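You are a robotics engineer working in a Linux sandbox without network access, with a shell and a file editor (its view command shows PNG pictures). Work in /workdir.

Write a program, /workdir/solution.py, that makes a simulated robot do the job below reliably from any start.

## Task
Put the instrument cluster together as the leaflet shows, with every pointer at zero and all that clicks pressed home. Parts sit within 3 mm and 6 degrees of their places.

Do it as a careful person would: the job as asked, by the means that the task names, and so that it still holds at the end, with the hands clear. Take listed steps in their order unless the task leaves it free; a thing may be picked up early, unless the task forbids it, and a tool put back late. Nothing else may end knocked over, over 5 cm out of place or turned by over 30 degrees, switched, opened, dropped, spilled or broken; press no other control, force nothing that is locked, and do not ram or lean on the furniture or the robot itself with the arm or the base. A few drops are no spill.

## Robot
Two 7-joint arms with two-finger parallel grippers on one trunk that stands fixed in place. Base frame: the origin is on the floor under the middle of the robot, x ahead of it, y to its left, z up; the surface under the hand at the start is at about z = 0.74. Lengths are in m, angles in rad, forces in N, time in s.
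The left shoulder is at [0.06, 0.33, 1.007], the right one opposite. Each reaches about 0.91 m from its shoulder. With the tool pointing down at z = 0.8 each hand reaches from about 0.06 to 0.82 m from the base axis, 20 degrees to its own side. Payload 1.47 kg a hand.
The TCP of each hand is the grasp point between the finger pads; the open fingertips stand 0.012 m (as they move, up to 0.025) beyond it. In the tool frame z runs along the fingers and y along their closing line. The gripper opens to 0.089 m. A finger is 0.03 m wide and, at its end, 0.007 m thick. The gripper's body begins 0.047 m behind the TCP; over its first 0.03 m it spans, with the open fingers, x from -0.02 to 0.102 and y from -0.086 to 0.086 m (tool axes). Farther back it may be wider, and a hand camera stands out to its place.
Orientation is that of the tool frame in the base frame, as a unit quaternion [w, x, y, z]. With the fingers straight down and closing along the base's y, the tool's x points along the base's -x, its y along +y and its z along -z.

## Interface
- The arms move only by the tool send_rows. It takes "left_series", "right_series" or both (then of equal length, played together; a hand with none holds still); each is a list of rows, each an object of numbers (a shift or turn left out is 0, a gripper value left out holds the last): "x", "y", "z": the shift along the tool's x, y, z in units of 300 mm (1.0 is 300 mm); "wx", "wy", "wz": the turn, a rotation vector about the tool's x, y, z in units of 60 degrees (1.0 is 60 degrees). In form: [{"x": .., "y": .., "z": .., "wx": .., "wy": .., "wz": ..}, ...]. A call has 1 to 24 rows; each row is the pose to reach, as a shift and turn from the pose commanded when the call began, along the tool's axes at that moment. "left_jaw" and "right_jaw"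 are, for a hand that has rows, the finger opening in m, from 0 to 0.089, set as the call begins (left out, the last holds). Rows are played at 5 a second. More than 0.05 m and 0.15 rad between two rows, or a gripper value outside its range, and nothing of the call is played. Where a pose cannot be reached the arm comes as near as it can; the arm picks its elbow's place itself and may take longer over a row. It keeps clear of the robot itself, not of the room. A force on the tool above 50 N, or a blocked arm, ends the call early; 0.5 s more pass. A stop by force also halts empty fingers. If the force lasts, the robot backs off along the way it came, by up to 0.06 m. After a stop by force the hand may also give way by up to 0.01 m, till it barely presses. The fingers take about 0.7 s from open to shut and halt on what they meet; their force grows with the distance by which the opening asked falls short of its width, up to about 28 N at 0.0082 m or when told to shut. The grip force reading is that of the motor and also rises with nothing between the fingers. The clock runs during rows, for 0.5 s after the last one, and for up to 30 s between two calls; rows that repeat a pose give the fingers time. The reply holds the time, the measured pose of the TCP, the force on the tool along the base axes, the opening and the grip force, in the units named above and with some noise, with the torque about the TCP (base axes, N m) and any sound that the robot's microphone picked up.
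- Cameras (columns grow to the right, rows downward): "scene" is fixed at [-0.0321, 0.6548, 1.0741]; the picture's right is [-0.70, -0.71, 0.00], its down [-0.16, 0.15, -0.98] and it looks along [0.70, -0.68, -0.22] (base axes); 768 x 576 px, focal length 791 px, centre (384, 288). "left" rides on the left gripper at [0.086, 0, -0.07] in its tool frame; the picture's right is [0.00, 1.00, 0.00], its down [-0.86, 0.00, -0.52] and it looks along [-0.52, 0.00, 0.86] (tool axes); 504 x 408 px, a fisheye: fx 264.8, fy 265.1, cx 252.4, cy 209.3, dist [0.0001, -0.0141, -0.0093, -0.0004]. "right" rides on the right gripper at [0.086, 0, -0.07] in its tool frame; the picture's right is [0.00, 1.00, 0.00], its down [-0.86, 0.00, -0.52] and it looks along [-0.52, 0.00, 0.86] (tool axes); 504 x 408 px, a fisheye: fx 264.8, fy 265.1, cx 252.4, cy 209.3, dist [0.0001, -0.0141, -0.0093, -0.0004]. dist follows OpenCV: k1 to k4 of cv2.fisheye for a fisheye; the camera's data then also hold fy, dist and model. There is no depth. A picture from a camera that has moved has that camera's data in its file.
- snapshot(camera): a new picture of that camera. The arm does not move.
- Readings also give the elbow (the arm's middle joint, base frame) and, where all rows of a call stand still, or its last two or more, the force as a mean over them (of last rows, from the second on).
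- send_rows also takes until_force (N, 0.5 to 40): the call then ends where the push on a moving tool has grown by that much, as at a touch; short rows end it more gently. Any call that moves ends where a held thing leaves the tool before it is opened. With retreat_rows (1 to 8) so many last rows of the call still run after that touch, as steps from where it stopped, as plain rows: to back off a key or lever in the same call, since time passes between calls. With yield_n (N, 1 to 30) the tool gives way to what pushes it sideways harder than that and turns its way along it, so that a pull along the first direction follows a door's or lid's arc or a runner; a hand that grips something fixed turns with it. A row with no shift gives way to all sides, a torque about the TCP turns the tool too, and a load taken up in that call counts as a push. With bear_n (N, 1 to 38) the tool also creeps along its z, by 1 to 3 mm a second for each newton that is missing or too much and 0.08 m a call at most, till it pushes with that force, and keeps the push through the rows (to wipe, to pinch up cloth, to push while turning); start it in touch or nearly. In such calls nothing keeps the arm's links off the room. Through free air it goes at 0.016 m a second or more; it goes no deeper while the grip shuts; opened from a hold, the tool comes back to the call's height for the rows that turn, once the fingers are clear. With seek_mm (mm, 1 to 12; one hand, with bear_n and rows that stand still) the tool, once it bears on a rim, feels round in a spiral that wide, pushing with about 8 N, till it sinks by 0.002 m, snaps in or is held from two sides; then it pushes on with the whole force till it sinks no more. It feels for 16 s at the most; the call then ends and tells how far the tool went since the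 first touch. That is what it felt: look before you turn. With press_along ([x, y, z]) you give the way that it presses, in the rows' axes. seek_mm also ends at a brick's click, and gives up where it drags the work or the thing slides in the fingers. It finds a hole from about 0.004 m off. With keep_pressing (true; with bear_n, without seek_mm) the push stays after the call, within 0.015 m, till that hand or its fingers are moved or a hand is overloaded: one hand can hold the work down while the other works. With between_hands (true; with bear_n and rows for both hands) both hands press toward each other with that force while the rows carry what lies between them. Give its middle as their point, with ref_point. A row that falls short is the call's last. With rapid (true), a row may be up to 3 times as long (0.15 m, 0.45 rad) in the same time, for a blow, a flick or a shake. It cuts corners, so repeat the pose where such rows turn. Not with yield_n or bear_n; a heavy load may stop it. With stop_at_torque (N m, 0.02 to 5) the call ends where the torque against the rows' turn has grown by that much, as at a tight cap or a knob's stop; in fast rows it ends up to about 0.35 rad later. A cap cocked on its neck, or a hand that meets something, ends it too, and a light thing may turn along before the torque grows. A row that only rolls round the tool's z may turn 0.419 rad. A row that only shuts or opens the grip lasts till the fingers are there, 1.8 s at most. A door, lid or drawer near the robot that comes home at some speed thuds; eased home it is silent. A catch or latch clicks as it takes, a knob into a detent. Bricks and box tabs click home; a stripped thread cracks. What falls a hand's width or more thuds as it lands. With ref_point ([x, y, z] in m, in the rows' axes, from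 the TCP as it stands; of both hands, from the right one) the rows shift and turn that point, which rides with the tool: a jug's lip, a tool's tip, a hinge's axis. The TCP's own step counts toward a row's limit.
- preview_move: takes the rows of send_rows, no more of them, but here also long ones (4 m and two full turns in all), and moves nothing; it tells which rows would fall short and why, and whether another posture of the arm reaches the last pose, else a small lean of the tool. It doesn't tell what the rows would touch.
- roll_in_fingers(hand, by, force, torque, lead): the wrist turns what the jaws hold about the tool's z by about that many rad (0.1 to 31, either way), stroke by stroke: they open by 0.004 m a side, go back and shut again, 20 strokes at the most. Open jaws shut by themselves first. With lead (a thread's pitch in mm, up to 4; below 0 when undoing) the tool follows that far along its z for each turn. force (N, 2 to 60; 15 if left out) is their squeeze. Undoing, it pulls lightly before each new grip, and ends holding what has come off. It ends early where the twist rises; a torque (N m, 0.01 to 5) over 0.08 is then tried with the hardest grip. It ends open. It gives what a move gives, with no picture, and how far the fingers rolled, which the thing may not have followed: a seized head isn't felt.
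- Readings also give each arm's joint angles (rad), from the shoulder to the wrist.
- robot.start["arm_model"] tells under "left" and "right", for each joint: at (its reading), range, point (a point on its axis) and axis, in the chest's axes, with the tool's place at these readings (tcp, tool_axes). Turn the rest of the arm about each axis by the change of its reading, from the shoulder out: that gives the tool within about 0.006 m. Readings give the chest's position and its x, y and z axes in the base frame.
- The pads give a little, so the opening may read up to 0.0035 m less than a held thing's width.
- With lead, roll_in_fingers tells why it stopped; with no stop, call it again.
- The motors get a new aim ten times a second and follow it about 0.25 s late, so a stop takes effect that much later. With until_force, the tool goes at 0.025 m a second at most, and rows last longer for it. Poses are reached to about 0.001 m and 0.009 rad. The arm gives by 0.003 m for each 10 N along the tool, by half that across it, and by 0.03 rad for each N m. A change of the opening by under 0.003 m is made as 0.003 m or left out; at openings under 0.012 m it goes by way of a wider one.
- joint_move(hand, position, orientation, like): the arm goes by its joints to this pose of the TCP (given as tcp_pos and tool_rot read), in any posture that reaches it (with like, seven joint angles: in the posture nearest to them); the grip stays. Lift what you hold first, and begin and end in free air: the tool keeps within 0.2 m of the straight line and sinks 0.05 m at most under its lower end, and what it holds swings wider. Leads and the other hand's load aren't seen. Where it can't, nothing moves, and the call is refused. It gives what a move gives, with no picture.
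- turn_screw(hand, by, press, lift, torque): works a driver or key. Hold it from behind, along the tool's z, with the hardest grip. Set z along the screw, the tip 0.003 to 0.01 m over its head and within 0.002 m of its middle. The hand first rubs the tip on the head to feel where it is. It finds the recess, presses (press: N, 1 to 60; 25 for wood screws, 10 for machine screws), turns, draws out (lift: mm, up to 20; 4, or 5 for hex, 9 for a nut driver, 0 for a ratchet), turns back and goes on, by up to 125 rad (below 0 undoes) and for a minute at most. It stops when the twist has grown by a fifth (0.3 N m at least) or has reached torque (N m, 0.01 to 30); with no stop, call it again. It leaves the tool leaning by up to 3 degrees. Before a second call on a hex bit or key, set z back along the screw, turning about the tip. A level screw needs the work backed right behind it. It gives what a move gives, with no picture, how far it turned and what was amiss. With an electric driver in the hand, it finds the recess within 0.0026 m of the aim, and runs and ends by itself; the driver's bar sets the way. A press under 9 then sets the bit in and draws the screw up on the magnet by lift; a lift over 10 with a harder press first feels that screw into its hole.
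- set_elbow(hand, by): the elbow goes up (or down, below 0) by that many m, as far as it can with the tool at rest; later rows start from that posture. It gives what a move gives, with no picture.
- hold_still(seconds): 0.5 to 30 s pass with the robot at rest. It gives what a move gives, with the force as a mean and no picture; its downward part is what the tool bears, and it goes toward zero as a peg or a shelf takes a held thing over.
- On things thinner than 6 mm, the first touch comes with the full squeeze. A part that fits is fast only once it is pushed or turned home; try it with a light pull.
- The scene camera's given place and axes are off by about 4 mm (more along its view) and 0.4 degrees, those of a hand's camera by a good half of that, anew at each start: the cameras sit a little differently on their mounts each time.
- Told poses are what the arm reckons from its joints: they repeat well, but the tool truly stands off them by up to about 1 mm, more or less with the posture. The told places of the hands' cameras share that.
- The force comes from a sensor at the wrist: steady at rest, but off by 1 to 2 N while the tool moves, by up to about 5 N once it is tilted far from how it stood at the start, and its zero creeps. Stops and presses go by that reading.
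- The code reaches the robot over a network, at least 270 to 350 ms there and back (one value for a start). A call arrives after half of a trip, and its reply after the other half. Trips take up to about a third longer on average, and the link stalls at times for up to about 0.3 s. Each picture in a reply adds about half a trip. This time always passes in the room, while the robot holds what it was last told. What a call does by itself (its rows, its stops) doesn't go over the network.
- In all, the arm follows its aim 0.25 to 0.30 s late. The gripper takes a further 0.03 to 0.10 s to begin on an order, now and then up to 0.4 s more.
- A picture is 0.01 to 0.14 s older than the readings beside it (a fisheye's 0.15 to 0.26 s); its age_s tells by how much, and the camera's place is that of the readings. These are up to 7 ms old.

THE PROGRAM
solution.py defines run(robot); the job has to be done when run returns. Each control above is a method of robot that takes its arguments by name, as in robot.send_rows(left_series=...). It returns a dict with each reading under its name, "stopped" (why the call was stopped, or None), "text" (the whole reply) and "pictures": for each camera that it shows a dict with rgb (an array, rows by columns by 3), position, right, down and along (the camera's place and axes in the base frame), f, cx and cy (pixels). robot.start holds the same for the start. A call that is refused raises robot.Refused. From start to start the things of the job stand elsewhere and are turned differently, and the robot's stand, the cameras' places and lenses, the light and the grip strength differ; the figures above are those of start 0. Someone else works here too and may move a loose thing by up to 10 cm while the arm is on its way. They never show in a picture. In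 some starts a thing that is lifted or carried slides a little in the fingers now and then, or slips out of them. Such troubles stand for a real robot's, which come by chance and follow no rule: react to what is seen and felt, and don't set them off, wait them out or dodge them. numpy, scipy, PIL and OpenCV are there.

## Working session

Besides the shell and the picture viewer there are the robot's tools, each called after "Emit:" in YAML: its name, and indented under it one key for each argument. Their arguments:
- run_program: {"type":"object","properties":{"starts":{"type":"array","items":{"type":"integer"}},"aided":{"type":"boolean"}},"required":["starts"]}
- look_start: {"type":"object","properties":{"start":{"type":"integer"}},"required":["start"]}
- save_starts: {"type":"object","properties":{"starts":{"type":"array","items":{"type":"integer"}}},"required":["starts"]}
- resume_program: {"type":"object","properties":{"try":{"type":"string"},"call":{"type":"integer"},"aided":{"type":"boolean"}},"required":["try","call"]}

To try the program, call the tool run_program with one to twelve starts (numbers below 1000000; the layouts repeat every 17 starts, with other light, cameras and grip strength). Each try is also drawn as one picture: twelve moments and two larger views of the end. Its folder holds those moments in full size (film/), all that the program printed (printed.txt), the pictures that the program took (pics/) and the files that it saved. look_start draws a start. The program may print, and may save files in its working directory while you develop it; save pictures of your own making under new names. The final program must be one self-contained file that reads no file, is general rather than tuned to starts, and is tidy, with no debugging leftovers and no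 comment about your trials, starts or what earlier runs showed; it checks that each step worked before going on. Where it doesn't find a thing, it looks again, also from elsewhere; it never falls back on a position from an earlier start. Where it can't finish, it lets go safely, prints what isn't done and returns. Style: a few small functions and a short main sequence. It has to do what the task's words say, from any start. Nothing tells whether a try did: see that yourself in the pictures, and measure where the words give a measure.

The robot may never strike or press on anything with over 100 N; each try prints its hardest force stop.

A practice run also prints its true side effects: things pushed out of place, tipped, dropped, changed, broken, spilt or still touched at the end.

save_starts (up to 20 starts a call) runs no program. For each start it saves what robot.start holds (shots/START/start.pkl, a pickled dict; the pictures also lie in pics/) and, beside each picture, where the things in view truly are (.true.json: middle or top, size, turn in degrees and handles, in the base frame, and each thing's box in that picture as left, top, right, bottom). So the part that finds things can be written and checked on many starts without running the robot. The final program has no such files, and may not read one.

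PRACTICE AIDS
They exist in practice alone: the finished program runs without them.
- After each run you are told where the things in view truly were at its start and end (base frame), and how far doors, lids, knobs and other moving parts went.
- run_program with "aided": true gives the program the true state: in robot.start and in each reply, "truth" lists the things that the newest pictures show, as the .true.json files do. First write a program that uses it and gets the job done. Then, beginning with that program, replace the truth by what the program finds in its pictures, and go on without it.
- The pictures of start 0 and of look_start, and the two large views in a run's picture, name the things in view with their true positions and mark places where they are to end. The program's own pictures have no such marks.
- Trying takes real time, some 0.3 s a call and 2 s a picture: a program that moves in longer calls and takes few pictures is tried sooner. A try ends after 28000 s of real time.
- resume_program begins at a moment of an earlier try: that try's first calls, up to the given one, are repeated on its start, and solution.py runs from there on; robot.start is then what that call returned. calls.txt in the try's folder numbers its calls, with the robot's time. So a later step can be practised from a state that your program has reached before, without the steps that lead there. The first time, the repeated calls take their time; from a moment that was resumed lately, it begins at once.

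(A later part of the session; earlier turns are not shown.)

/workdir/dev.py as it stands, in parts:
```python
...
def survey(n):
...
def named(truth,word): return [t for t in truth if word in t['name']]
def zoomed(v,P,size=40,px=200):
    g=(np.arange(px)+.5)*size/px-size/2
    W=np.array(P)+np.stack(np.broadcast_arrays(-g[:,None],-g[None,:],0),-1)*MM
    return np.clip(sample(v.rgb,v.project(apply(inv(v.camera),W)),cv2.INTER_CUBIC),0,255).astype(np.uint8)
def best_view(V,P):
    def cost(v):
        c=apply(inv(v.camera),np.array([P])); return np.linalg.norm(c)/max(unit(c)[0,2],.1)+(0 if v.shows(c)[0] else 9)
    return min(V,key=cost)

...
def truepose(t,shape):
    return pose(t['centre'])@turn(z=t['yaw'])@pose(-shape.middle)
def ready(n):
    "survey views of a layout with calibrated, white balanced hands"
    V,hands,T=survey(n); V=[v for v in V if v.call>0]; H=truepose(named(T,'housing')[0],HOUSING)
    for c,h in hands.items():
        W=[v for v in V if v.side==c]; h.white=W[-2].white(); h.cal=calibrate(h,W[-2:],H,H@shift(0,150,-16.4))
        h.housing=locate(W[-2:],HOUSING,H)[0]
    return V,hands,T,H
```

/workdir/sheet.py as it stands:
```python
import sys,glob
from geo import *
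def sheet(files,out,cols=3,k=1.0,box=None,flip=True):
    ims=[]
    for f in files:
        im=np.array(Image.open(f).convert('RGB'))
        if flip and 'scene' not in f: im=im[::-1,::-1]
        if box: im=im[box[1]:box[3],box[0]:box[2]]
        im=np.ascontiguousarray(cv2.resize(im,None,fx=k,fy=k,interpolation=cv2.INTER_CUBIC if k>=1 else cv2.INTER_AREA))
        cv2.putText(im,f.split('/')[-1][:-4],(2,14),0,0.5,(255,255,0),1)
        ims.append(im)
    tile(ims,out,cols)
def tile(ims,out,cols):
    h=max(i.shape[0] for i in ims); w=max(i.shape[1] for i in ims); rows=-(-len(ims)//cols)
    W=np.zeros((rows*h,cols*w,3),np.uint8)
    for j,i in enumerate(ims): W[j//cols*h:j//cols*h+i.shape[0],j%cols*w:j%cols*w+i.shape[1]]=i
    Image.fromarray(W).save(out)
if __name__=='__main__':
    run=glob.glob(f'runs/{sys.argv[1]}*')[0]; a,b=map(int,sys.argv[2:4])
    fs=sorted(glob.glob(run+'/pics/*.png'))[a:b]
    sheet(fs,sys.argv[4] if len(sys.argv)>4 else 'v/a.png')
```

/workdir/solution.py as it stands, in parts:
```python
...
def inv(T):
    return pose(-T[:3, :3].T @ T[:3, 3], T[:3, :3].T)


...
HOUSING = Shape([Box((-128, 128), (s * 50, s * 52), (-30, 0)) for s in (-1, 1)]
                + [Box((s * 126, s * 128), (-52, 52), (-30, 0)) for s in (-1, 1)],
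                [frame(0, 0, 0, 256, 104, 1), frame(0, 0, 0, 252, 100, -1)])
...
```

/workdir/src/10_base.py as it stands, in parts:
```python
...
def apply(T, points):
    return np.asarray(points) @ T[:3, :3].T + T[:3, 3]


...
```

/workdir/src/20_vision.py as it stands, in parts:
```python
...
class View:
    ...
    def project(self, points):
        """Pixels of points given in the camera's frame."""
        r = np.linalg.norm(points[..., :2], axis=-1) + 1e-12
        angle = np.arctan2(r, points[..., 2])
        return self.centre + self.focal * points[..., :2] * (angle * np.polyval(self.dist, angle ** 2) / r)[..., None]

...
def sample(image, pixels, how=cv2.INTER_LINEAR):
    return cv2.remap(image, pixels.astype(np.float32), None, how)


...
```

```bash
cd /workdir && for f in e2 e3 e5 e6 e8 e9 e10 e11; do echo "### $f"; cat old/$f.py; done
```

```text
### e2
def setup(robot):
    L,R=Hand(robot,'left'),Hand(robot,'right')
    H0,C0=at(.503,-.08,.778),at(.653,-.08,.7616)
    for h,o,s in ((L,R,1),(R,L,-1)):
        o.travel(hand_at((0.40,-s*0.42,1.0)))
        V=[]
        for p,yaw in (((.56,-.06,.90),s*120),((.58,-.08,.90),0)):
            h.travel(hand_at(p,yaw)); robot.hold_still(seconds=0.5); V.append(h.look())
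        print(calibrate(h,V,H0,C0))
        h.housing,_=locate(V,HOUSING,H0); h.circuit,_=locate(V,CIRCUIT,C0); print(show(h.housing),show(h.circuit))
    return L,R
def tool(part,x,y,z,w,yaw=0):
    "tool pose with the fingertips at this point of a part frame; yaw 0 = camera to the front"
    return part@shift(x,y,z+tip_length(w))@turn(z=90+yaw)@DOWN
def press(h,force,rows=6):
    h.move(h.aim@shift(z=25),step=3,until_force=2); told(h); a=h.aim
    h.move(h.aim,rest=rows,bear_n=force); told(h)
    h.aim=a; 
def pcb(robot,R):
    C=R.circuit
    R.move(tool(C,48,6,45,45),jaw=45,rest=2); v=R.look(); C,s=locate([v],CIRCUIT,C,FLAT,NARROW); print('pcb',show(C),s)
    R.move(tool(C,48,6,1.2,29),step=10,rest=1); told(R)
    R.jaw(0); R.move(R.aim,rest=3); told(R); v=R.look()
    G=inv(v.tool)@C
    R.move(shift(z=70)@R.aim,step=10,rest=2); told(R); v=R.look()
    C,s=locate([v],CIRCUIT,v.tool@G,FREE,NARROW); print('in hand',off(v.tool@G,C),s); G=inv(v.tool)@C
    R.move(R.housing@shift(z=22)@inv(G),rest=2); v=R.look()
    C,s=locate([v],CIRCUIT,v.tool@G,FREE,NARROW); print('in hand',off(v.tool@G,C),s); G=inv(v.tool)@C
    H,s=locate([v],HOUSING,R.housing,FLAT,NARROW,[(CIRCUIT,C)]); print('housing',off(R.housing,H),s)
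    R.move(H@shift(z=3)@inv(G),step=10,rest=1); told(R)
    R.move(H@shift(z=-30)@inv(G),step=3,until_force=2); told(R); v=R.look(); print('pcb at',off(H,v.tool@G))
    for f in (5,10,20):
        R.move(R.aim,rest=6,bear_n=f); told(R); v=R.look(); print('pcb at',off(H,v.tool@G))
    R.jaw(42); R.move(shift(z=60)@R.aim,rest=2); v=R.look()
    H,s=locate([v],HOUSING,H,FLAT,NARROW); C,s=locate([v],CIRCUIT,H@shift(z=-17),FREE); print('seated',off(H,C),s)
    return H,C
def run(robot):
    robot=Logged(robot)
    L,R=setup(robot); print('setup done',robot.n)
    H,C=pcb(robot,R)
### e3
def lying(x,y,z,direction):
    "part frame lying with its z along this direction and its y up"
    return pose((x,y,z))@turn(z=direction+90)@turn(x=90)
def side_grip(z,w,drop):
    "tool in the part frame: comes along -y, camera towards +z; finger's side edge at z, tip drop mm beyond the axis"
    return shift(0,tip_length(w)-drop,z-15.5)@pose(rotation=np.array([[0,-1,0],[0,0,-1],[1,0,0]]))
def lamp(robot,L,R,P,direction,socket):
    T=lying(*P,direction)@shift(z=-5); G=side_grip(-0.7,6.5,5.2)
    L.travel(shift(z=130)@T@G); L.move(shift(z=25)@T@G,jaw=24,rest=3); v=L.look()
    c=[locate([v],LAMP,lying(*P,d)@shift(z=-5),(2,.3,2,FIXED,10,FIXED)) for d in (direction,direction+180)]; print([(show(a),b) for a,b in c])
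    T=c[0][0]
    L.move(T@G,step=8,jaw=16,rest=1); told(L); L.look(); L.jaw(0); told(L); v=L.look(); T0=T
    L.move(shift(z=140)@L.aim,rest=2); told(L); v=L.look()
    T,s=locate([v],LAMP,v.tool@inv(G),(1,1,1,5,5,FIXED),NARROW); print('in left',off(v.tool@inv(G),T),s); G=inv(T)@v.tool
    X=pose((.45,.03,.93))@turn(z=0)
    L.travel(X@G); print(L.pose.round(2))
    def top(T,z,w,yaw): return T@shift(z=z+tip_length(w))@turn(z=yaw)@DOWN
    R.travel(top(X,70,12,90)); R.move(top(X,25,12,90),jaw=30,rest=3); v=R.look()
    T,s=locate([v],LAMP,X,(2,2,2,3,3,FIXED)); print('seen by right',off(X,T),s)
    R.move(top(T,1.0,12,90),step=8,jaw=22,rest=2); told(R); R.look(); L.look()
    R.jaw(0); told(R); told(L)
    L.jaw(16); told(L); R.move(shift(z=25)@R.aim,rest=2); L.move(L.aim@shift(z=-100)); v=R.look()
    G=top(np.eye(4),1,12,90); T,s=locate([v],LAMP,v.tool@inv(G),(1,1,1,3,3,FIXED),NARROW); print('in right',off(v.tool@inv(G),T),s); G=inv(T)@v.tool
    L.travel(hand_at((.45,.35,.98)))
    yaw=socket[2]; socket=socket[:2]
    R.travel(R.circuit@shift(*socket,110)@turn(z=yaw)@G)
    R.move(R.circuit@shift(*socket,30)@turn(z=yaw)@G,rest=3); v=R.look()
    C,s=locate([v],CIRCUIT,R.circuit,(2,2,1,FIXED,FIXED,1),NARROW,[(HOUSING,R.housing)]); print('pcb',off(R.circuit,C),s)
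    S=C@shift(*socket)@turn(z=yaw)
    R.move(S@shift(z=7)@G,step=10,rest=3); v=R.look(); print('above',off(S,v.tool@inv(G)))
    R.move(S@shift(z=-2)@G,step=2,until_force=2); told(R); v=R.look(); print('touch',off(S,v.tool@inv(G)))
    for f in (4,8,12,16,22):
        R.move(R.aim@shift(z=8),step=1,until_force=f-R.force[2] if f-R.force[2]>1 else 1); told(R); v=R.look(); print('push',f,off(S,v.tool@inv(G)))
    R.jaw(17); R.move(shift(z=40)@R.aim,rest=2); v=R.look()
    C,s=locate([v],CIRCUIT,C,(2,2,1,FIXED,FIXED,1),NARROW,[(HOUSING,R.housing)]); S=C@shift(*socket)
    T,s=locate([v],LAMP,S,(.5,.5,3,3,3,FIXED),WIDE); print('lamp',off(S,T),s)
def run(robot):
    robot=Logged(robot,(7,36))
    L,R=setup(robot)
    R.housing,R.circuit=pcb(robot,R); R.move(shift(z=100)@R.aim)
    lamp(robot,L,R,(.532,.091,.754),172,(-21,27,90+38+90))
### e5
def push(h,depths,ff=0.4,look=False):
    "presses down in steps from the present aim, leaning the way toward the shoulder"
    start=h.aim; inward=unit((h.arm.shoulder-start[:3,3])*[1,1,0]); z0=h.pose[2,3]
    for d in depths:
        e=max(0,d-(z0-h.pose[2,3])/MM)
        h.move(pose((inward*ff*e-[0,0,d])*MM)@start,step=1.5,rest=2); print('   d',d,'sunk',round((z0-h.pose[2,3])*1e3,1),end=''); told(h)
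        if look: h.look()
        if 'snap' in h.text or h.force[2]>28: break
    h.move(pose((0,0,h.pose[2,3]-z0))@start,step=3,rest=1); told(h)
def dial(robot,L):
    D=at(.653,.205,.767)
    L.travel(tool(D,0,31,120,45)); L.move(tool(D,0,31,45,45),jaw=45,rest=3); v=L.look(); D,s=locate([v],DIAL,D); print('dial',show(D),s)
    L.move(tool(D,0,31,2,28),step=10,rest=1); L.jaw(0); told(L); v=L.look(); G=inv(v.tool)@D
    L.move(shift(z=120)@L.aim,rest=2); told(L); v=L.look()
    D,s=locate([v],DIAL,v.tool@G,FREE,NARROW); print('in hand',off(v.tool@G,D),s); G=inv(v.tool)@D
    L.travel(L.circuit@shift(z=125)@inv(G))
    L.move(L.circuit@shift(z=60)@inv(G),rest=3); v=L.look()
    D,s=locate([v],DIAL,v.tool@G,FREE,NARROW); print('in hand',off(v.tool@G,D),s); G=inv(v.tool)@D
    C=L.circuit
    L.move(C@shift(z=48)@inv(G),step=5,until_force=2,rest=1); told(L); L.look()
    L.move(C@shift(z=12)@inv(G),step=3,until_force=2); told(L); v=L.look(); print('dial at',off(C,v.tool@G))
    push(L,(2,4,6,9,12)); v=L.look(); print('dial at',off(C,v.tool@G))
    L.jaw(40); L.move(shift(z=60)@L.aim,rest=3); v=L.look()
    D,s=locate([v],DIAL,C@shift(z=19),FREE); print('seated',off(C,D),s)
    return D
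def pointer(robot,L,i,spindle):
    shape=POINTERS[i%2]; w=12-2*(i%2)
    P=L.housing@shift(-200-54*i,0,-14)@turn(z=-135)
    def grip(z): return shift(z=z+tip_length(w))@DOWN@turn(z=180)
    G=grip(-7)
    L.travel(P@shift(z=120)@G); L.move(P@shift(z=30)@G,jaw=26,rest=3); v=L.look()
    Q,s=locate([v],shape,P,(2,2,.3,FIXED,FIXED,4)); print('pointer',off(P,Q),s)
    L.move(Q@G,step=8,rest=2); L.jaw(0); told(L); v=L.look(); G=inv(Q)@v.tool
    L.move(shift(z=12)@L.aim,step=2,rest=1); told(L); L.look()
    L.move(shift(z=120)@L.aim,rest=3); v=L.look()
    Q,s=locate([v],shape,v.tool@inv(G),(1,1,.2,FIXED,FIXED,4),NARROW); print('in hand',off(v.tool@inv(G),Q),s); G=inv(Q)@v.tool
    S=L.circuit@shift(*spindle,22)@turn(z=-135)
    L.travel(S@shift(z=120)@G); L.move(S@shift(z=25)@G,rest=3); L.look()
    L.move(S@shift(z=14)@G,step=5,rest=3); v=L.look(); print('above',off(S,v.tool@inv(G)))
    L.move(S@shift(z=-2)@G,step=2,until_force=1.5); told(L); v=L.look(); print('touch',off(S,v.tool@inv(G)))
    push(L,(2,4,6,8,10,12,15,18)); v=L.look(); print('pushed',off(S,v.tool@inv(G)))
    L.jaw(22); L.move(shift(z=40)@L.aim,rest=3); v=L.look()
    Q,s=locate([v],shape,S@shift(z=8),(1,1,4,FIXED,FIXED,4)); print('seated',off(S,Q),s)
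    L.move(shift(z=80)@L.aim)
def run(robot):
    robot=Logged(robot,(7,36))
    L,R=setup(robot)
    R.housing,R.circuit=pcb(robot,R); R.move(shift(z=100)@R.aim); R.travel(hand_at((.4,-.4,.98)))
    print('-----')
    L.travel(tool(L.housing,0,0,100,89)); robot.hold_still(seconds=.5); v=L.look()
    L.move(tool(L.housing,0,0,45,89),rest=3); v=L.look()
    L.housing,s=locate([v],HOUSING,L.housing); L.circuit,s=locate([v],CIRCUIT,L.housing@shift(z=-20.5),others=[(HOUSING,L.housing)]); print(off(L.housing,L.circuit),s)
    L.move(tool(L.housing,0,0,100,89))
    L.dial=dial(robot,L); L.move(shift(z=60)@L.aim)
    pointer(robot,L,0,(-48,6)); pointer(robot,L,1,(105,-2))
### e6
def hood(robot,L,R):
    K=at(.487,-.408,.771,-96)
    R.travel(tool(K,0,-51.5,120,30,-90)); R.move(tool(K,0,-51.5,60,30,-90),jaw=30,rest=3); v=R.look(); K,s=locate([v],HOOD,K); print('hood',show(K),s)
    R.move(tool(K,0,-51.5,-12,7,-90),step=12,rest=1); R.jaw(0); told(R); v=R.look(); G=inv(v.tool)@K
    R.move(shift(z=200)@R.aim,rest=2); told(R); v=R.look()
    K,s=locate([v],HOOD,v.tool@G,FREE,NARROW); print('in hand',off(v.tool@G,K),s); G=inv(v.tool)@K
    R.move(at(.48,-.16,1.03)@inv(G),rest=2)
    for p in ((.48,0.0,.97),(.53,-.02,.98)):
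        L.travel(hand_at(p,-90,90)); robot.hold_still(seconds=.5); L.look()
    L.travel(hand_at((.45,.25,.98)))
    R.move(R.housing@shift(z=75)@inv(G),rest=3); v=R.look()
    H,s=locate([v],HOUSING,R.housing,FLAT,NARROW,[(HOOD,v.tool@G)]); print('housing',off(R.housing,H),s)
    R.move(H@shift(z=30)@inv(G),step=10,rest=3); v=R.look()
    K,s=locate([v],HOOD,v.tool@G,FREE,NARROW); print('in hand',off(v.tool@G,K),s); G=inv(v.tool)@K
    R.move(H@shift(z=5)@inv(G),step=2,until_force=1.5); told(R); v=R.look(); print('hood at',off(H,v.tool@G))
    push(R,(2,4,6,8,10,12,14,16,18,20)); v=R.look(); print('hood at',off(H,v.tool@G))
    R.jaw(20); R.move(shift(z=70)@R.aim,rest=3); v=R.look()
    K,s=locate([v],HOOD,H@shift(z=18),FREE); print('seated',off(H,K),s)
    R.housing=H
    return K
def before_hood(robot):
    L,R=setup(robot)
    R.housing,R.circuit=pcb(robot,R); R.move(shift(z=100)@R.aim); R.travel(hand_at((.4,-.4,.98)))
    L.travel(tool(L.housing,0,0,100,89)); robot.hold_still(seconds=.5); v=L.look()
    L.move(tool(L.housing,0,0,45,89),rest=3); v=L.look()
    L.housing,s=locate([v],HOUSING,L.housing); L.circuit,s=locate([v],CIRCUIT,L.housing@shift(z=-20.5),others=[(HOUSING,L.housing)]); print(off(L.housing,L.circuit),s)
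    L.move(tool(L.housing,0,0,100,89))
    L.dial=dial(robot,L); L.move(shift(z=60)@L.aim)
    pointer(robot,L,0,(-48,6)); pointer(robot,L,1,(105,-2))
    return L,R
def run(robot):
    robot=Logged(robot,(10,128))
    L,R=before_hood(robot)
    print('-----',robot.n)
    L.travel(hand_at((.45,.25,.98)))
    hood(robot,L,R)
### e8
def both(L,R,a,b,step=20,rest=2,**kw):
    n=max(1,int(np.ceil(max(apart(L.aim,a)[0],apart(R.aim,b)[0])/step)))
    pa=[blend(L.aim,a,(k+1)/n) for k in range(n)]+[a]*rest; pb=[blend(R.aim,b,(k+1)/n) for k in range(n)]+[b]*rest
    r=L.robot.send_rows(left_series=L.rows(pa),right_series=R.rows(pb),**kw); L.arrive(r,a); R.arrive(r,b); told(L); told(R)
def lens(robot,L,R):
    N=at(.6335,-.424,.768,-96)
    R.travel(tool(N,30,30,100,89)); R.move(tool(N,30,30,50,89),jaw=89,rest=3); v=R.look(); N,s=locate([v],LENS,N,(3,3,.3,FIXED,FIXED,2)); print('lens',show(N),s)
    GR=shift(134+7.3,0,-7+tip_length(0))@turn(z=90)@DOWN
    GL=shift(-134,-58,-4)@turn(z=45)@shift(10)@turn(y=-30)@DOWN@turn(z=180)@shift(-15,0,-tip_length(20)+.9)
    print(L.arm.spare(N@GL),R.arm.spare(N@GR))
    R.move(N@shift(10,0,120)@GR,jaw=0); R.move(N@shift(6,0,30)@GR,rest=2); R.look()
    L.travel(N@shift(-30,-30,150)@GL); L.move(N@shift(-5,-5,30)@GL,jaw=20,rest=3); L.look()
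    L.move(N@shift(-4,-4)@GL,step=5,until_force=3); told(L); L.move(N@GL,step=2,rest=2); told(L); L.look()
    R.move(N@shift(6)@GR,step=5,until_force=3); told(R)
    line_=unit(np.array([268,58,0.]))
    for d in (0,2,4,5):
        both(L,R,N@shift(*(line_*d/2))@GL,N@shift(*(-line_*d/2))@GR,step=2)
    v=R.look(); L.look(); N2,s=locate([v],LENS,N,(3,3,.3,FIXED,FIXED,2)); print('squeezed',off(N,N2),s)
    AL,AR=inv(N2)@L.aim,inv(N2)@R.aim; PL,PR=inv(N2)@L.pose,inv(N2)@R.pose
    def carry(T,**kw):
        both(L,R,T@AL,T@AR,**kw); print('      err',off(T,L.pose@inv(PL))[:3],off(T,R.pose@inv(PR))[:3],'corner',(inv(T)@L.pose)[:3,3]*1e3-PL[:3,3]*1e3,(inv(T)@R.pose)[:3,3]*1e3-PR[:3,3]*1e3)
    carry(shift(z=15)@N2,step=3); R.look(); L.look()
    carry(shift(z=85)@N2,step=10); R.look()
    K=R.hood
    carry(blend(shift(z=85)@N2,K@shift(z=55),.5)); carry(K@shift(z=55)); carry(K@shift(z=28),step=10)
    v=R.look(); L.look(); N3,s=locate([v],LENS,v.tool@inv(PR),(3,3,.3,FIXED,FIXED,2)); print('over',off(K,N3),s)
    return AL,AR,PL,PR,carry
def run(robot):
    robot=Logged(robot,(11,166))
    L,R=before_hood(robot)
    L.travel(hand_at((.45,.25,.98)))
    R.hood=hood(robot,L,R)
    print('-----',robot.n)
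    R.move(shift(z=60)@R.aim)
    lens(robot,L,R)
### e9
def lens2(robot,L,R,AL,AR,PL,PR,carry):
    K=R.hood
    print('-----',robot.n)
    for z in (20,16,13,11,9,7,5,3,1):
        carry(K@shift(z=z),step=2); 
        if z in (13,7,1): R.look(); L.look()
        if max(L.force[2],R.force[2])>5: break
    v=R.look(); L.look()
    both(L,R,shift(-6,8,0)@L.aim,shift(0,-8,0)@R.aim,step=3)
    both(L,R,shift(0,0,60)@L.aim,shift(0,0,60)@R.aim)
    L.move(shift(0,100,60)@L.aim)
    R.travel(tool(K,70,-20,70,89)); R.move(tool(K,70,-20,40,89),jaw=89,rest=3); v=R.look()
    N,s=locate([v],LENS,K@shift(z=3),(2,2,5,FIXED,FIXED,1)); print('lens at',off(K,N),s)
    R.move(tool(K,0,0,25,0),jaw=0,rest=3)
    R.move(tool(K,0,0,-5,0),step=3,until_force=2); told(R); v=R.look(); print('touch',off(tool(K,0,0,0,0),v.tool))
    push(R,(2,4,6,8,10,12,14,16,18,20,22,24))
    R.move(tool(K,70,-20,40,89),jaw=89,rest=3); v=R.look()
    N,s=locate([v],LENS,K@shift(z=3),(2,2,5,FIXED,FIXED,1)); print('lens at',off(K,N),s)
def run(robot):
    robot=Logged(robot,(13,196))
    L,R=before_hood(robot)
    L.travel(hand_at((.45,.25,.98)))
    R.hood=hood(robot,L,R)
    R.move(shift(z=60)@R.aim)
    lens2(robot,L,R,*lens(robot,L,R))
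### e10
def button(robot,L,R):
    K=R.hood
    print('-----',robot.n)
    for x,y in ((-120,-48),(120,48),(-120,48),(0,-51)):
        R.move(tool(K,x,y,30,0),jaw=0,rest=1)
        R.move(tool(K,x,y,-5,0),step=3,until_force=2); told(R); v=R.look(); print('touch',off(tool(K,x,y,0,0),v.tool))
        push(R,(8,16,22))
        R.move(tool(K,x,y,30,0))
    B=at(.42,-.009,.761)
    R.move(tool(B,0,0,100,24,-20),jaw=24); R.move(tool(B,0,0,30,24,-20),rest=3); v=R.look()
    B,s=locate([v],BUTTON,B,(3,3,.3,FIXED,FIXED,FIXED)); print('button',show(B),s)
    R.move(tool(B,0,0,-8,11,-20),step=8,rest=2); R.jaw(0); told(R); v=R.look(); G=inv(v.tool)@B
    R.move(shift(z=100)@R.aim,rest=3); v=R.look()
    B,s=locate([v],BUTTON,v.tool@G,(1,1,.3,FIXED,FIXED,FIXED),NARROW); print('in hand',off(v.tool@G,B),s); G=inv(v.tool)@B
    S=R.circuit@shift(*STEM,50)
    R.move(S@shift(z=40)@inv(G),rest=3); R.look()
    R.move(S@shift(z=17)@inv(G),step=5,rest=3); v=R.look(); print('above',off(S,v.tool@G))
    R.move(S@shift(z=-2)@inv(G),step=2,until_force=1.5); told(R); v=R.look(); print('touch',off(S,v.tool@G))
    push(R,(2,4,6,8,10,12,15,18)); v=R.look(); print('pushed',off(S,v.tool@G))
    R.jaw(22); R.move(shift(z=40)@R.aim,rest=3); v=R.look()
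def run(robot):
    robot=Logged(robot,(14,233))
    L,R=before_hood(robot)
    L.travel(hand_at((.45,.25,.98)))
    R.hood=hood(robot,L,R)
    R.move(shift(z=60)@R.aim)
    lens2(robot,L,R,*lens(robot,L,R))
    button(robot,L,R)
### e11
def eye_at(h,p,yaw=180,leans=(20,10,30,0)):
    for lean in leans:
        T=pose(p)@turn(z=yaw)@turn(y=lean)@DOWN@shift(-86,0,70)
        if h.arm.posture(T) is not None: return T
    print('no pose',p)
def run(robot):
    robot=Logged(robot)
    L,R=Hand(robot,'left'),Hand(robot,'right')
    x,y,z=[t for t in robot.start['truth'] if t['name']=='cluster housing'][0]['centre']
    R.travel(eye_at(R,(0.42,-0.40,1.04))); robot.hold_still(seconds=.5); R.look()
    R.move(eye_at(R,(0.66,-0.40,1.04)),step=45,rest=2); R.look()
    first=True
    for dx,dy in ((-30,360),(100,360),(230,360),(200,110),(-30,110)):
        T=eye_at(L,(x+dx*MM,y+dy*MM,0.99))
        if first: L.travel(T); robot.hold_still(seconds=.5)
        else: L.move(T,step=45,rest=2)
        first=False; L.look()
    for h,o,s in ((L,R,1),(R,L,-1)):
        if h is R: L.move(eye_at(L,(0.5,0.45,1.04)),step=45)
        h.move(eye_at(h,(x+0.10,y,0.99)),step=45,rest=2); h.look()
        h.travel(hand_at((x+.057,y+s*.02,.90),s*70)); robot.hold_still(seconds=.5); h.look()
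```

View /workdir/start0/pics/000_scene.png

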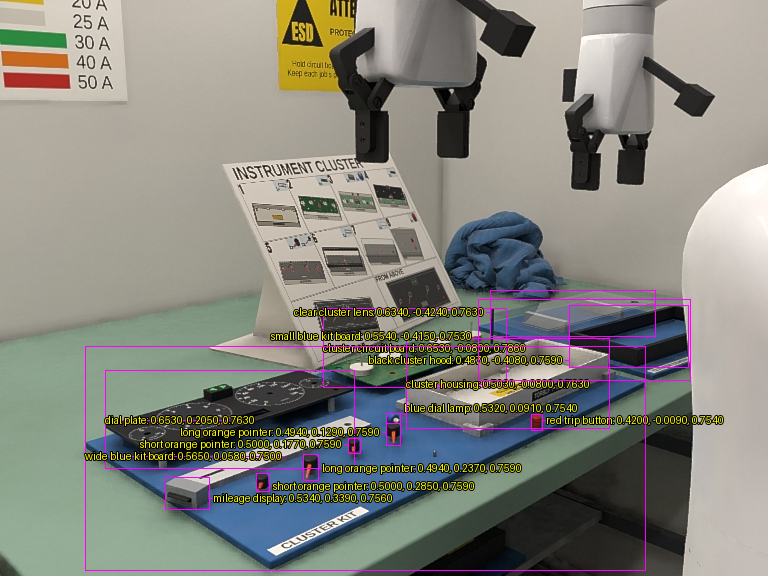

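```bash
cd /workdir && cat > t10.py <<'EOF'
from dev import *
n=int(sys.argv[1]); V,hands,T,H=ready(n)
ims=[np.ascontiguousarray(v.rgb.astype(np.uint8)[::-1,::-1]) for v in V]
for im,v in zip(ims,V): cv2.putText(im,'%d %s'%(v.call,v.side),(2,14),0,.5,(255,255,0),1)
tile(ims[:9],'v/a.png',3)
for t in T: print(t['name'],t['centre'],t.get('size'),t['yaw'],t.get('tilt'))
EOF
python3 t10.py 0
```

```text
cluster circuit board [0.653, -0.08, 0.786] [0.248, 0.096, 0.052] -90.0 0
dial plate [0.653, 0.205, 0.763] [0.248, 0.096, 0.03] -90.0 0
blue dial lamp [0.532, 0.091, 0.754] [0.012, 0.012, 0.019] -98.0 90
blue dial lamp [0.734, 0.271, 0.746] [0.012, 0.012, 0.019] -10.0 90
mileage display [0.534, 0.339, 0.756] [0.034, 0.016, 0.02] 18.0 90
long orange pointer [0.494, 0.129, 0.759] [0.032, 0.032, 0.01] -90.0 0
long orange pointer [0.494, 0.237, 0.759] [0.032, 0.032, 0.01] -90.0 0
short orange pointer [0.5, 0.177, 0.759] [0.017, 0.017, 0.01] -90.0 0
short orange pointer [0.5, 0.285, 0.759] [0.017, 0.017, 0.01] -90.0 0
black cluster hood [0.487, -0.408, 0.759] [0.262, 0.11, 0.023] -96.0 0
clear cluster lens [0.634, -0.424, 0.763] [0.268, 0.116, 0.012] -96.0 0
red trip button [0.42, -0.009, 0.754] [0.011, 0.011, 0.013] -32.0 0
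cluster housing [0.503, -0.08, 0.763] [0.256, 0.104, 0.03] -90.0 0
wide blue kit board [0.565, 0.058, 0.75] [0.57, 0.31, 0.02] -90.0 0
small blue kit board [0.554, -0.415, 0.753] [0.286, 0.31, 0.026] -96.0 0
cluster leaflet [0.883, -0.162, 0.873] [0.42, 0.193, 0.265] -77.0 0Traceback (most recent call last):
  File "/workdir/t10.py", line 6, in <module>
    for t in T: print(t['name'],t['centre'],t.get('size'),t['yaw'],t.get('tilt'))
                                                          ~^^^^^^^
KeyError: 'yaw'
```

View /workdir/v/a.png

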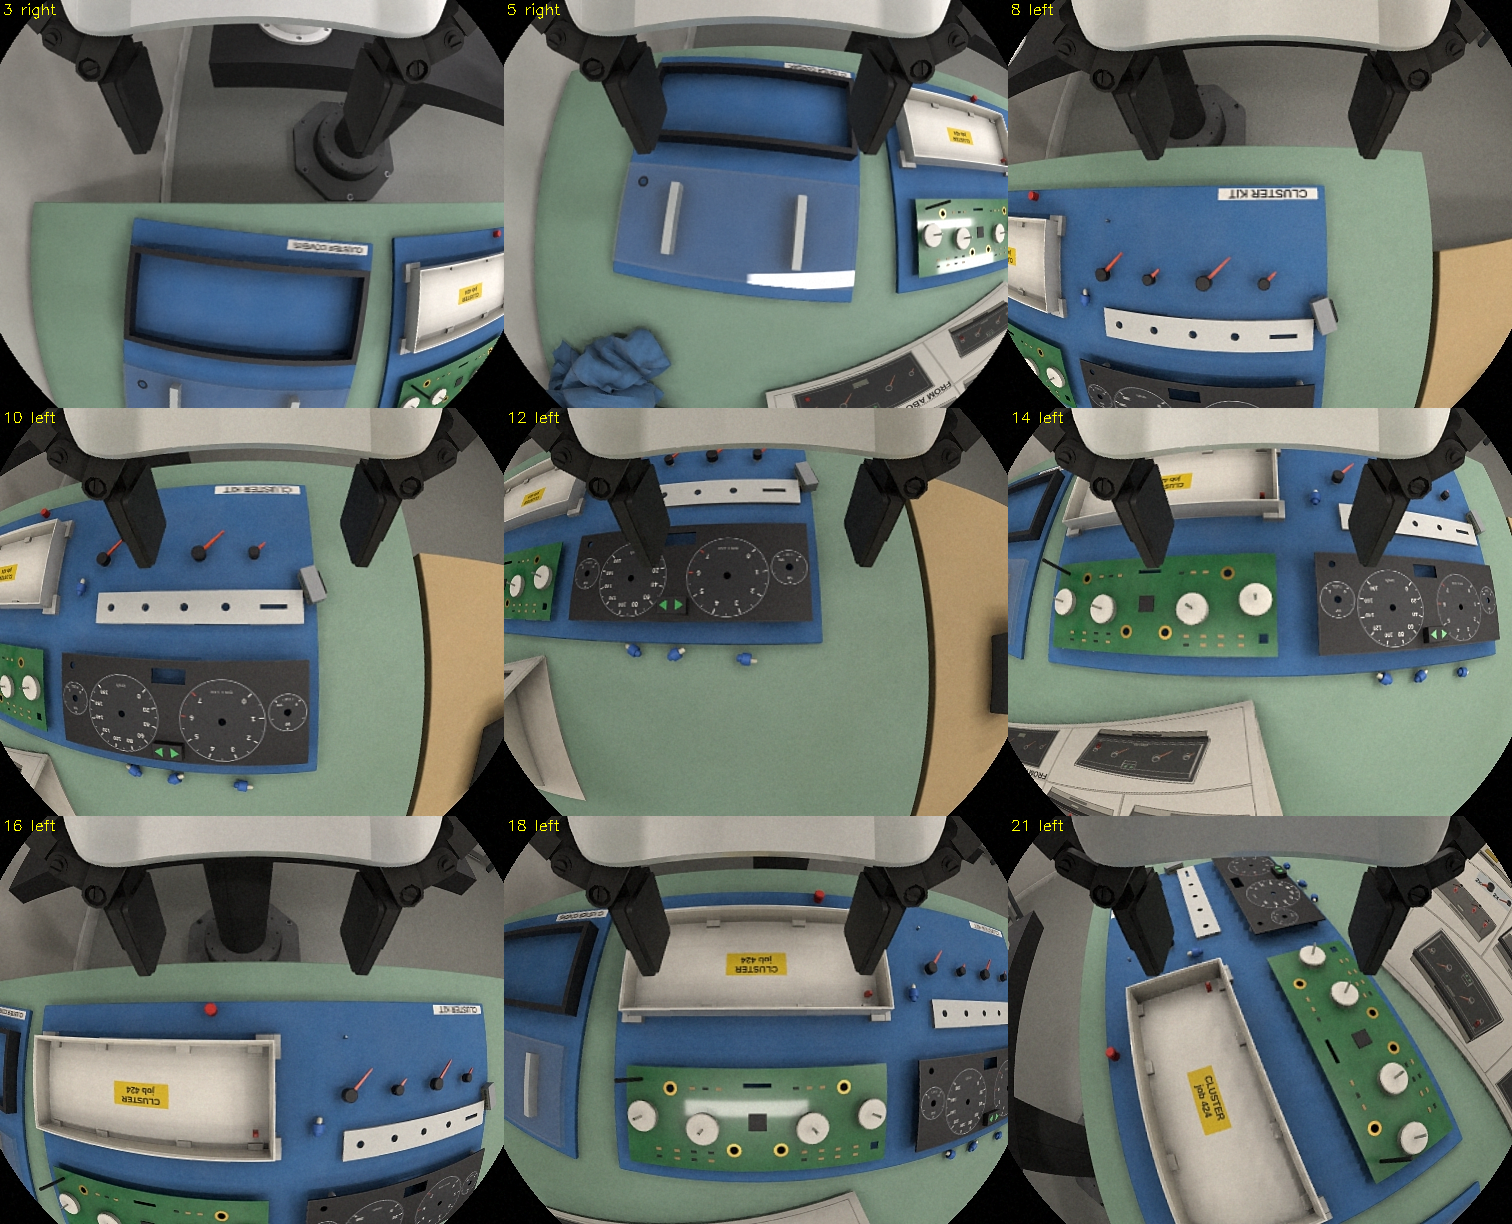

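```bash
cd /workdir && python3 - <<'EOF'
import re
s=open('dev.py').read()
s=s.replace("def ready(n):\n","def _ready(n):\n")
s+='''
def ready(n):
    import os
    V,hands,T=survey(n); V=[v for v in V if v.call>0]; T=[t for t in T if 'yaw' in t]; H=truepose(named(T,'housing')[0],HOUSING); f='/workdir/v/cal%d.pkl'%n
    if not os.path.exists(f):
        _,h2,_,_=_ready(n); pickle.dump({c:h.__dict__ for c,h in h2.items()},open(f,'wb'))
    for c,d in pickle.load(open(f,'rb')).items(): hands[c].__dict__.update(d)
    return V,hands,T,H
'''
open('dev.py','w').write(s)
EOF
cat > t11.py <<'EOF'
from dev import *
ims=[]
for n in range(17):
    V,hands,T,H=ready(n); L=[v for v in V if v.side=='left']
    for t in named(T,'lamp')[:4]:
        P=np.array(t['centre']); v=best_view(L,P)
        a=np.radians(np.arange(0,360,5)); pts=P+np.stack([np.cos(a),np.sin(a),0*a],1)*7e-3
        px=v.project(apply(inv(v.camera),pts)); ti=sample(v.tint,px[None])[0]-v.hand.white
        k=(ti[:,0]+.3*ti[:,2]).argmax(); body=P-1e-3*np.array([np.cos(a[k]),np.sin(a[k]),0])
        tb=sample(v.tint,v.project(apply(inv(v.camera),body[None]))[None])[0,0]-v.hand.white
        if n%2==0: print(n,'z%.3f'%P[2],'dir',k*5,'yaw',t['yaw'],'bulb',ti[k].round(2),'body',tb.round(2))
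        ims.append(zoomed(v,P,36,110))
tile(ims,'v/a.png',14)
ims=[]
for n in range(17):
    V,hands,T,H=ready(n); L=[v for v in V if v.side=='left']
    t=named(T,'display')[0]; P=np.array(t['centre']); v=best_view(L,P); im=zoomed(v,P,70,250); cv2.putText(im,str(n),(2,14),0,.5,(255,255,0),1); ims.append(im)
    print(n,t['centre'],t['yaw'],t['tilt'],(apply(inv(H),P)*1e3).round(),(sample(v.tint,v.project(apply(inv(v.camera),P[None]+[0,0,.008]))[None])[0,0]-v.hand.white).round(2))
tile(ims,'v/b.png',6)
EOF
time python3 t11.py
```

```text
0 z0.754 dir 170 yaw -98.0 bulb [-0.03 -0.01  0.35] body [-0.37  0.48 -0.22]
0 z0.746 dir 80 yaw -10.0 bulb [-0.03 -0.05  0.26] body [-0.42  0.52 -0.24]
0 z0.746 dir 235 yaw -29.0 bulb [-0.1   0.13  0.04] body [-0.45  0.55 -0.43]
0 z0.746 dir 125 yaw -60.0 bulb [-0.01 -0.04  0.34] body [-0.45  0.52 -0.31]
2 z0.754 dir 255 yaw -21.0 bulb [-0.02 -0.01  0.17] body [-0.44  0.53 -0.38]
2 z0.754 dir 50 yaw -37.0 bulb [-0.01 -0.    0.26] body [-0.47  0.57 -0.43]
2 z0.754 dir 160 yaw -111.0 bulb [-0.03  0.02  0.31] body [-0.46  0.54 -0.27]
2 z0.746 dir 145 yaw -124.0 bulb [-0.03 -0.04  0.01] body [-0.47  0.55 -0.47]
4 z0.754 dir 125 yaw -38.0 bulb [-0.01 -0.01  0.21] body [-0.39  0.51 -0.42]
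4 z0.754 dir 90 yaw -58.0 bulb [-0.01 -0.01  0.27] body [-0.38  0.51 -0.43]
4 z0.754 dir 50 yaw -98.0 bulb [-0.01  0.04  0.41] body [-0.48  0.55 -0.24]
4 z0.746 dir 130 yaw -56.0 bulb [-0.   -0.02  0.36] body [-0.46  0.53 -0.17]
6 z0.746 dir 325 yaw 150.0 bulb [-0.04 -0.   -0.08] body [-0.41  0.51 -0.41]
6 z0.754 dir 285 yaw 19.0 bulb [-0.02  0.02  0.13] body [-0.43  0.52 -0.34]
6 z0.754 dir 25 yaw -71.0 bulb [-0.03  0.03  0.12] body [-0.48  0.54 -0.42]
6 z0.746 dir 240 yaw 62.0 bulb [-0.01 -0.03  0.12] body [-0.4   0.5  -0.34]
8 z0.754 dir 285 yaw 70.0 bulb [-0.07  0.12  0.17] body [-0.46  0.56 -0.31]
8 z0.754 dir 240 yaw 21.0 bulb [ 0.   -0.03  0.11] body [-0.42  0.54 -0.44]
8 z0.754 dir 65 yaw -78.0 bulb [-0.   -0.02  0.35] body [-0.46  0.54 -0.36]
8 z0.755 dir 330 yaw 151.0 bulb [ 0.   -0.02  0.19] body [-0.4   0.54 -0.31]
10 z0.746 dir 210 yaw 28.0 bulb [-0.03 -0.03  0.2 ] body [-0.43  0.51 -0.37]
10 z0.746 dir 170 yaw -12.0 bulb [-0.04 -0.02  0.3 ] body [-0.37  0.49 -0.29]
10 z0.746 dir 265 yaw 93.0 bulb [-0.03 -0.02  0.18] body [-0.4   0.51 -0.29]
10 z0.754 dir 105 yaw -75.0 bulb [-0.02 -0.01  0.21] body [-0.43  0.52 -0.35]
12 z0.754 dir 335 yaw 170.0 bulb [ 0.01 -0.02  0.37] body [-0.45  0.53 -0.26]
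12 z0.754 dir 295 yaw 36.0 bulb [ 0.01 -0.01  0.22] body [-0.45  0.55 -0.37]
12 z0.754 dir 95 yaw -9.0 bulb [ 0.01 -0.04  0.43] body [-0.4   0.52 -0.21]
12 z0.754 dir 45 yaw -60.0 bulb [ 0.01 -0.04  0.36] body [-0.45  0.56 -0.39]
14 z0.746 dir 100 yaw -82.0 bulb [-0.1   0.11  0.23] body [-0.4   0.5  -0.33]
14 z0.754 dir 225 yaw -38.0 bulb [-0.06  0.02  0.12] body [-0.52  0.57 -0.48]
14 z0.746 dir 5 yaw 172.0 bulb [-0.03 -0.06  0.24] body [-0.49  0.56 -0.44]
14 z0.754 dir 0 yaw -171.0 bulb [-0.01  0.07 -1.14] body [-0.09  0.19 -1.1 ]
16 z0.754 dir 215 yaw 139.0 bulb [-0.03 -0.    0.12] body [-0.42  0.52 -0.39]
16 z0.754 dir 165 yaw 90.0 bulb [-0.04 -0.02  0.24] body [-0.54  0.59 -0.56]
16 z0.754 dir 105 yaw -167.0 bulb [-0.02 -0.    0.09] body [-0.43  0.54 -0.45]
16 z0.746 dir 50 yaw -50.0 bulb [-0.08  0.08  0.15] body [-0.46  0.56 -0.51]
0 [0.534, 0.339, 0.756] 18.0 90 [-419.   31.  -22.] [-0.03  0.06  0.09]
1 [0.601, 0.409, 0.756] -105.0 90 [-389.   98.  -22.] [-0.03  0.06  0.11]
2 [0.505, 0.378, 0.756] -51.0 90 [-408.  -48.  -22.] [-0.04  0.07 -0.05]
3 [0.416, 0.402, 0.756] -61.0 90 [-382.  -37.  -22.] [-0.06  0.06  0.08]
4 [0.474, 0.391, 0.756] 120.0 90 [-371.  -79.  -22.] [-0.04  0.07  0.1 ]
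5 [0.424, 0.42, 0.756] -160.0 90 [-400.  -29.  -22.] [-0.02  0.05  0.18]
6 [0.397, 0.317, 0.756] -164.0 90 [-397.   -6.  -22.] [-0.04  0.09 -0.03]
7 [0.465, 0.349, 0.754] -112.0 97 [-429.   12.  -24.] [-0.05  0.08  0.06]
8 [0.37, 0.354, 0.756] 145.0 90 [-384.  -83.  -22.] [-0.02  0.07  0.04]
9 [0.448, 0.354, 0.748] 173.0 90 [-434.  -55.  -30.] [-0.04  0.07  0.05]
10 [0.605, 0.45, 0.76] -90.0 0 [-380.   52.  -18.] [-0.06 -0.1  -0.16]
11 [0.411, 0.424, 0.756] 141.0 90 [-404.  -92.  -22.] [-0.04  0.07  0.1 ]
12 [0.586, 0.451, 0.749] 179.0 95 [-431.  133.  -29.] [-0.03  0.05  0.16]
13 [0.421, 0.39, 0.756] -92.0 90 [-420.  -82.  -22.] [-0.03  0.07  0.02]
14 [0.629, 0.39, 0.756] 86.0 90 [-420.   26.  -22.] [-0.05  0.06 -0.  ]
15 [0.424, 0.444, 0.756] 145.0 90 [-374.  -79.  -22.] [-0.04  0.08 -0.06]
16 [0.484, 0.381, 0.756] -123.0 90 [-411.   31.  -22.] [-0.04  0.07 -0.06]
real	0m21.223s
user	0m20.747s
sys	0m0.575s
```

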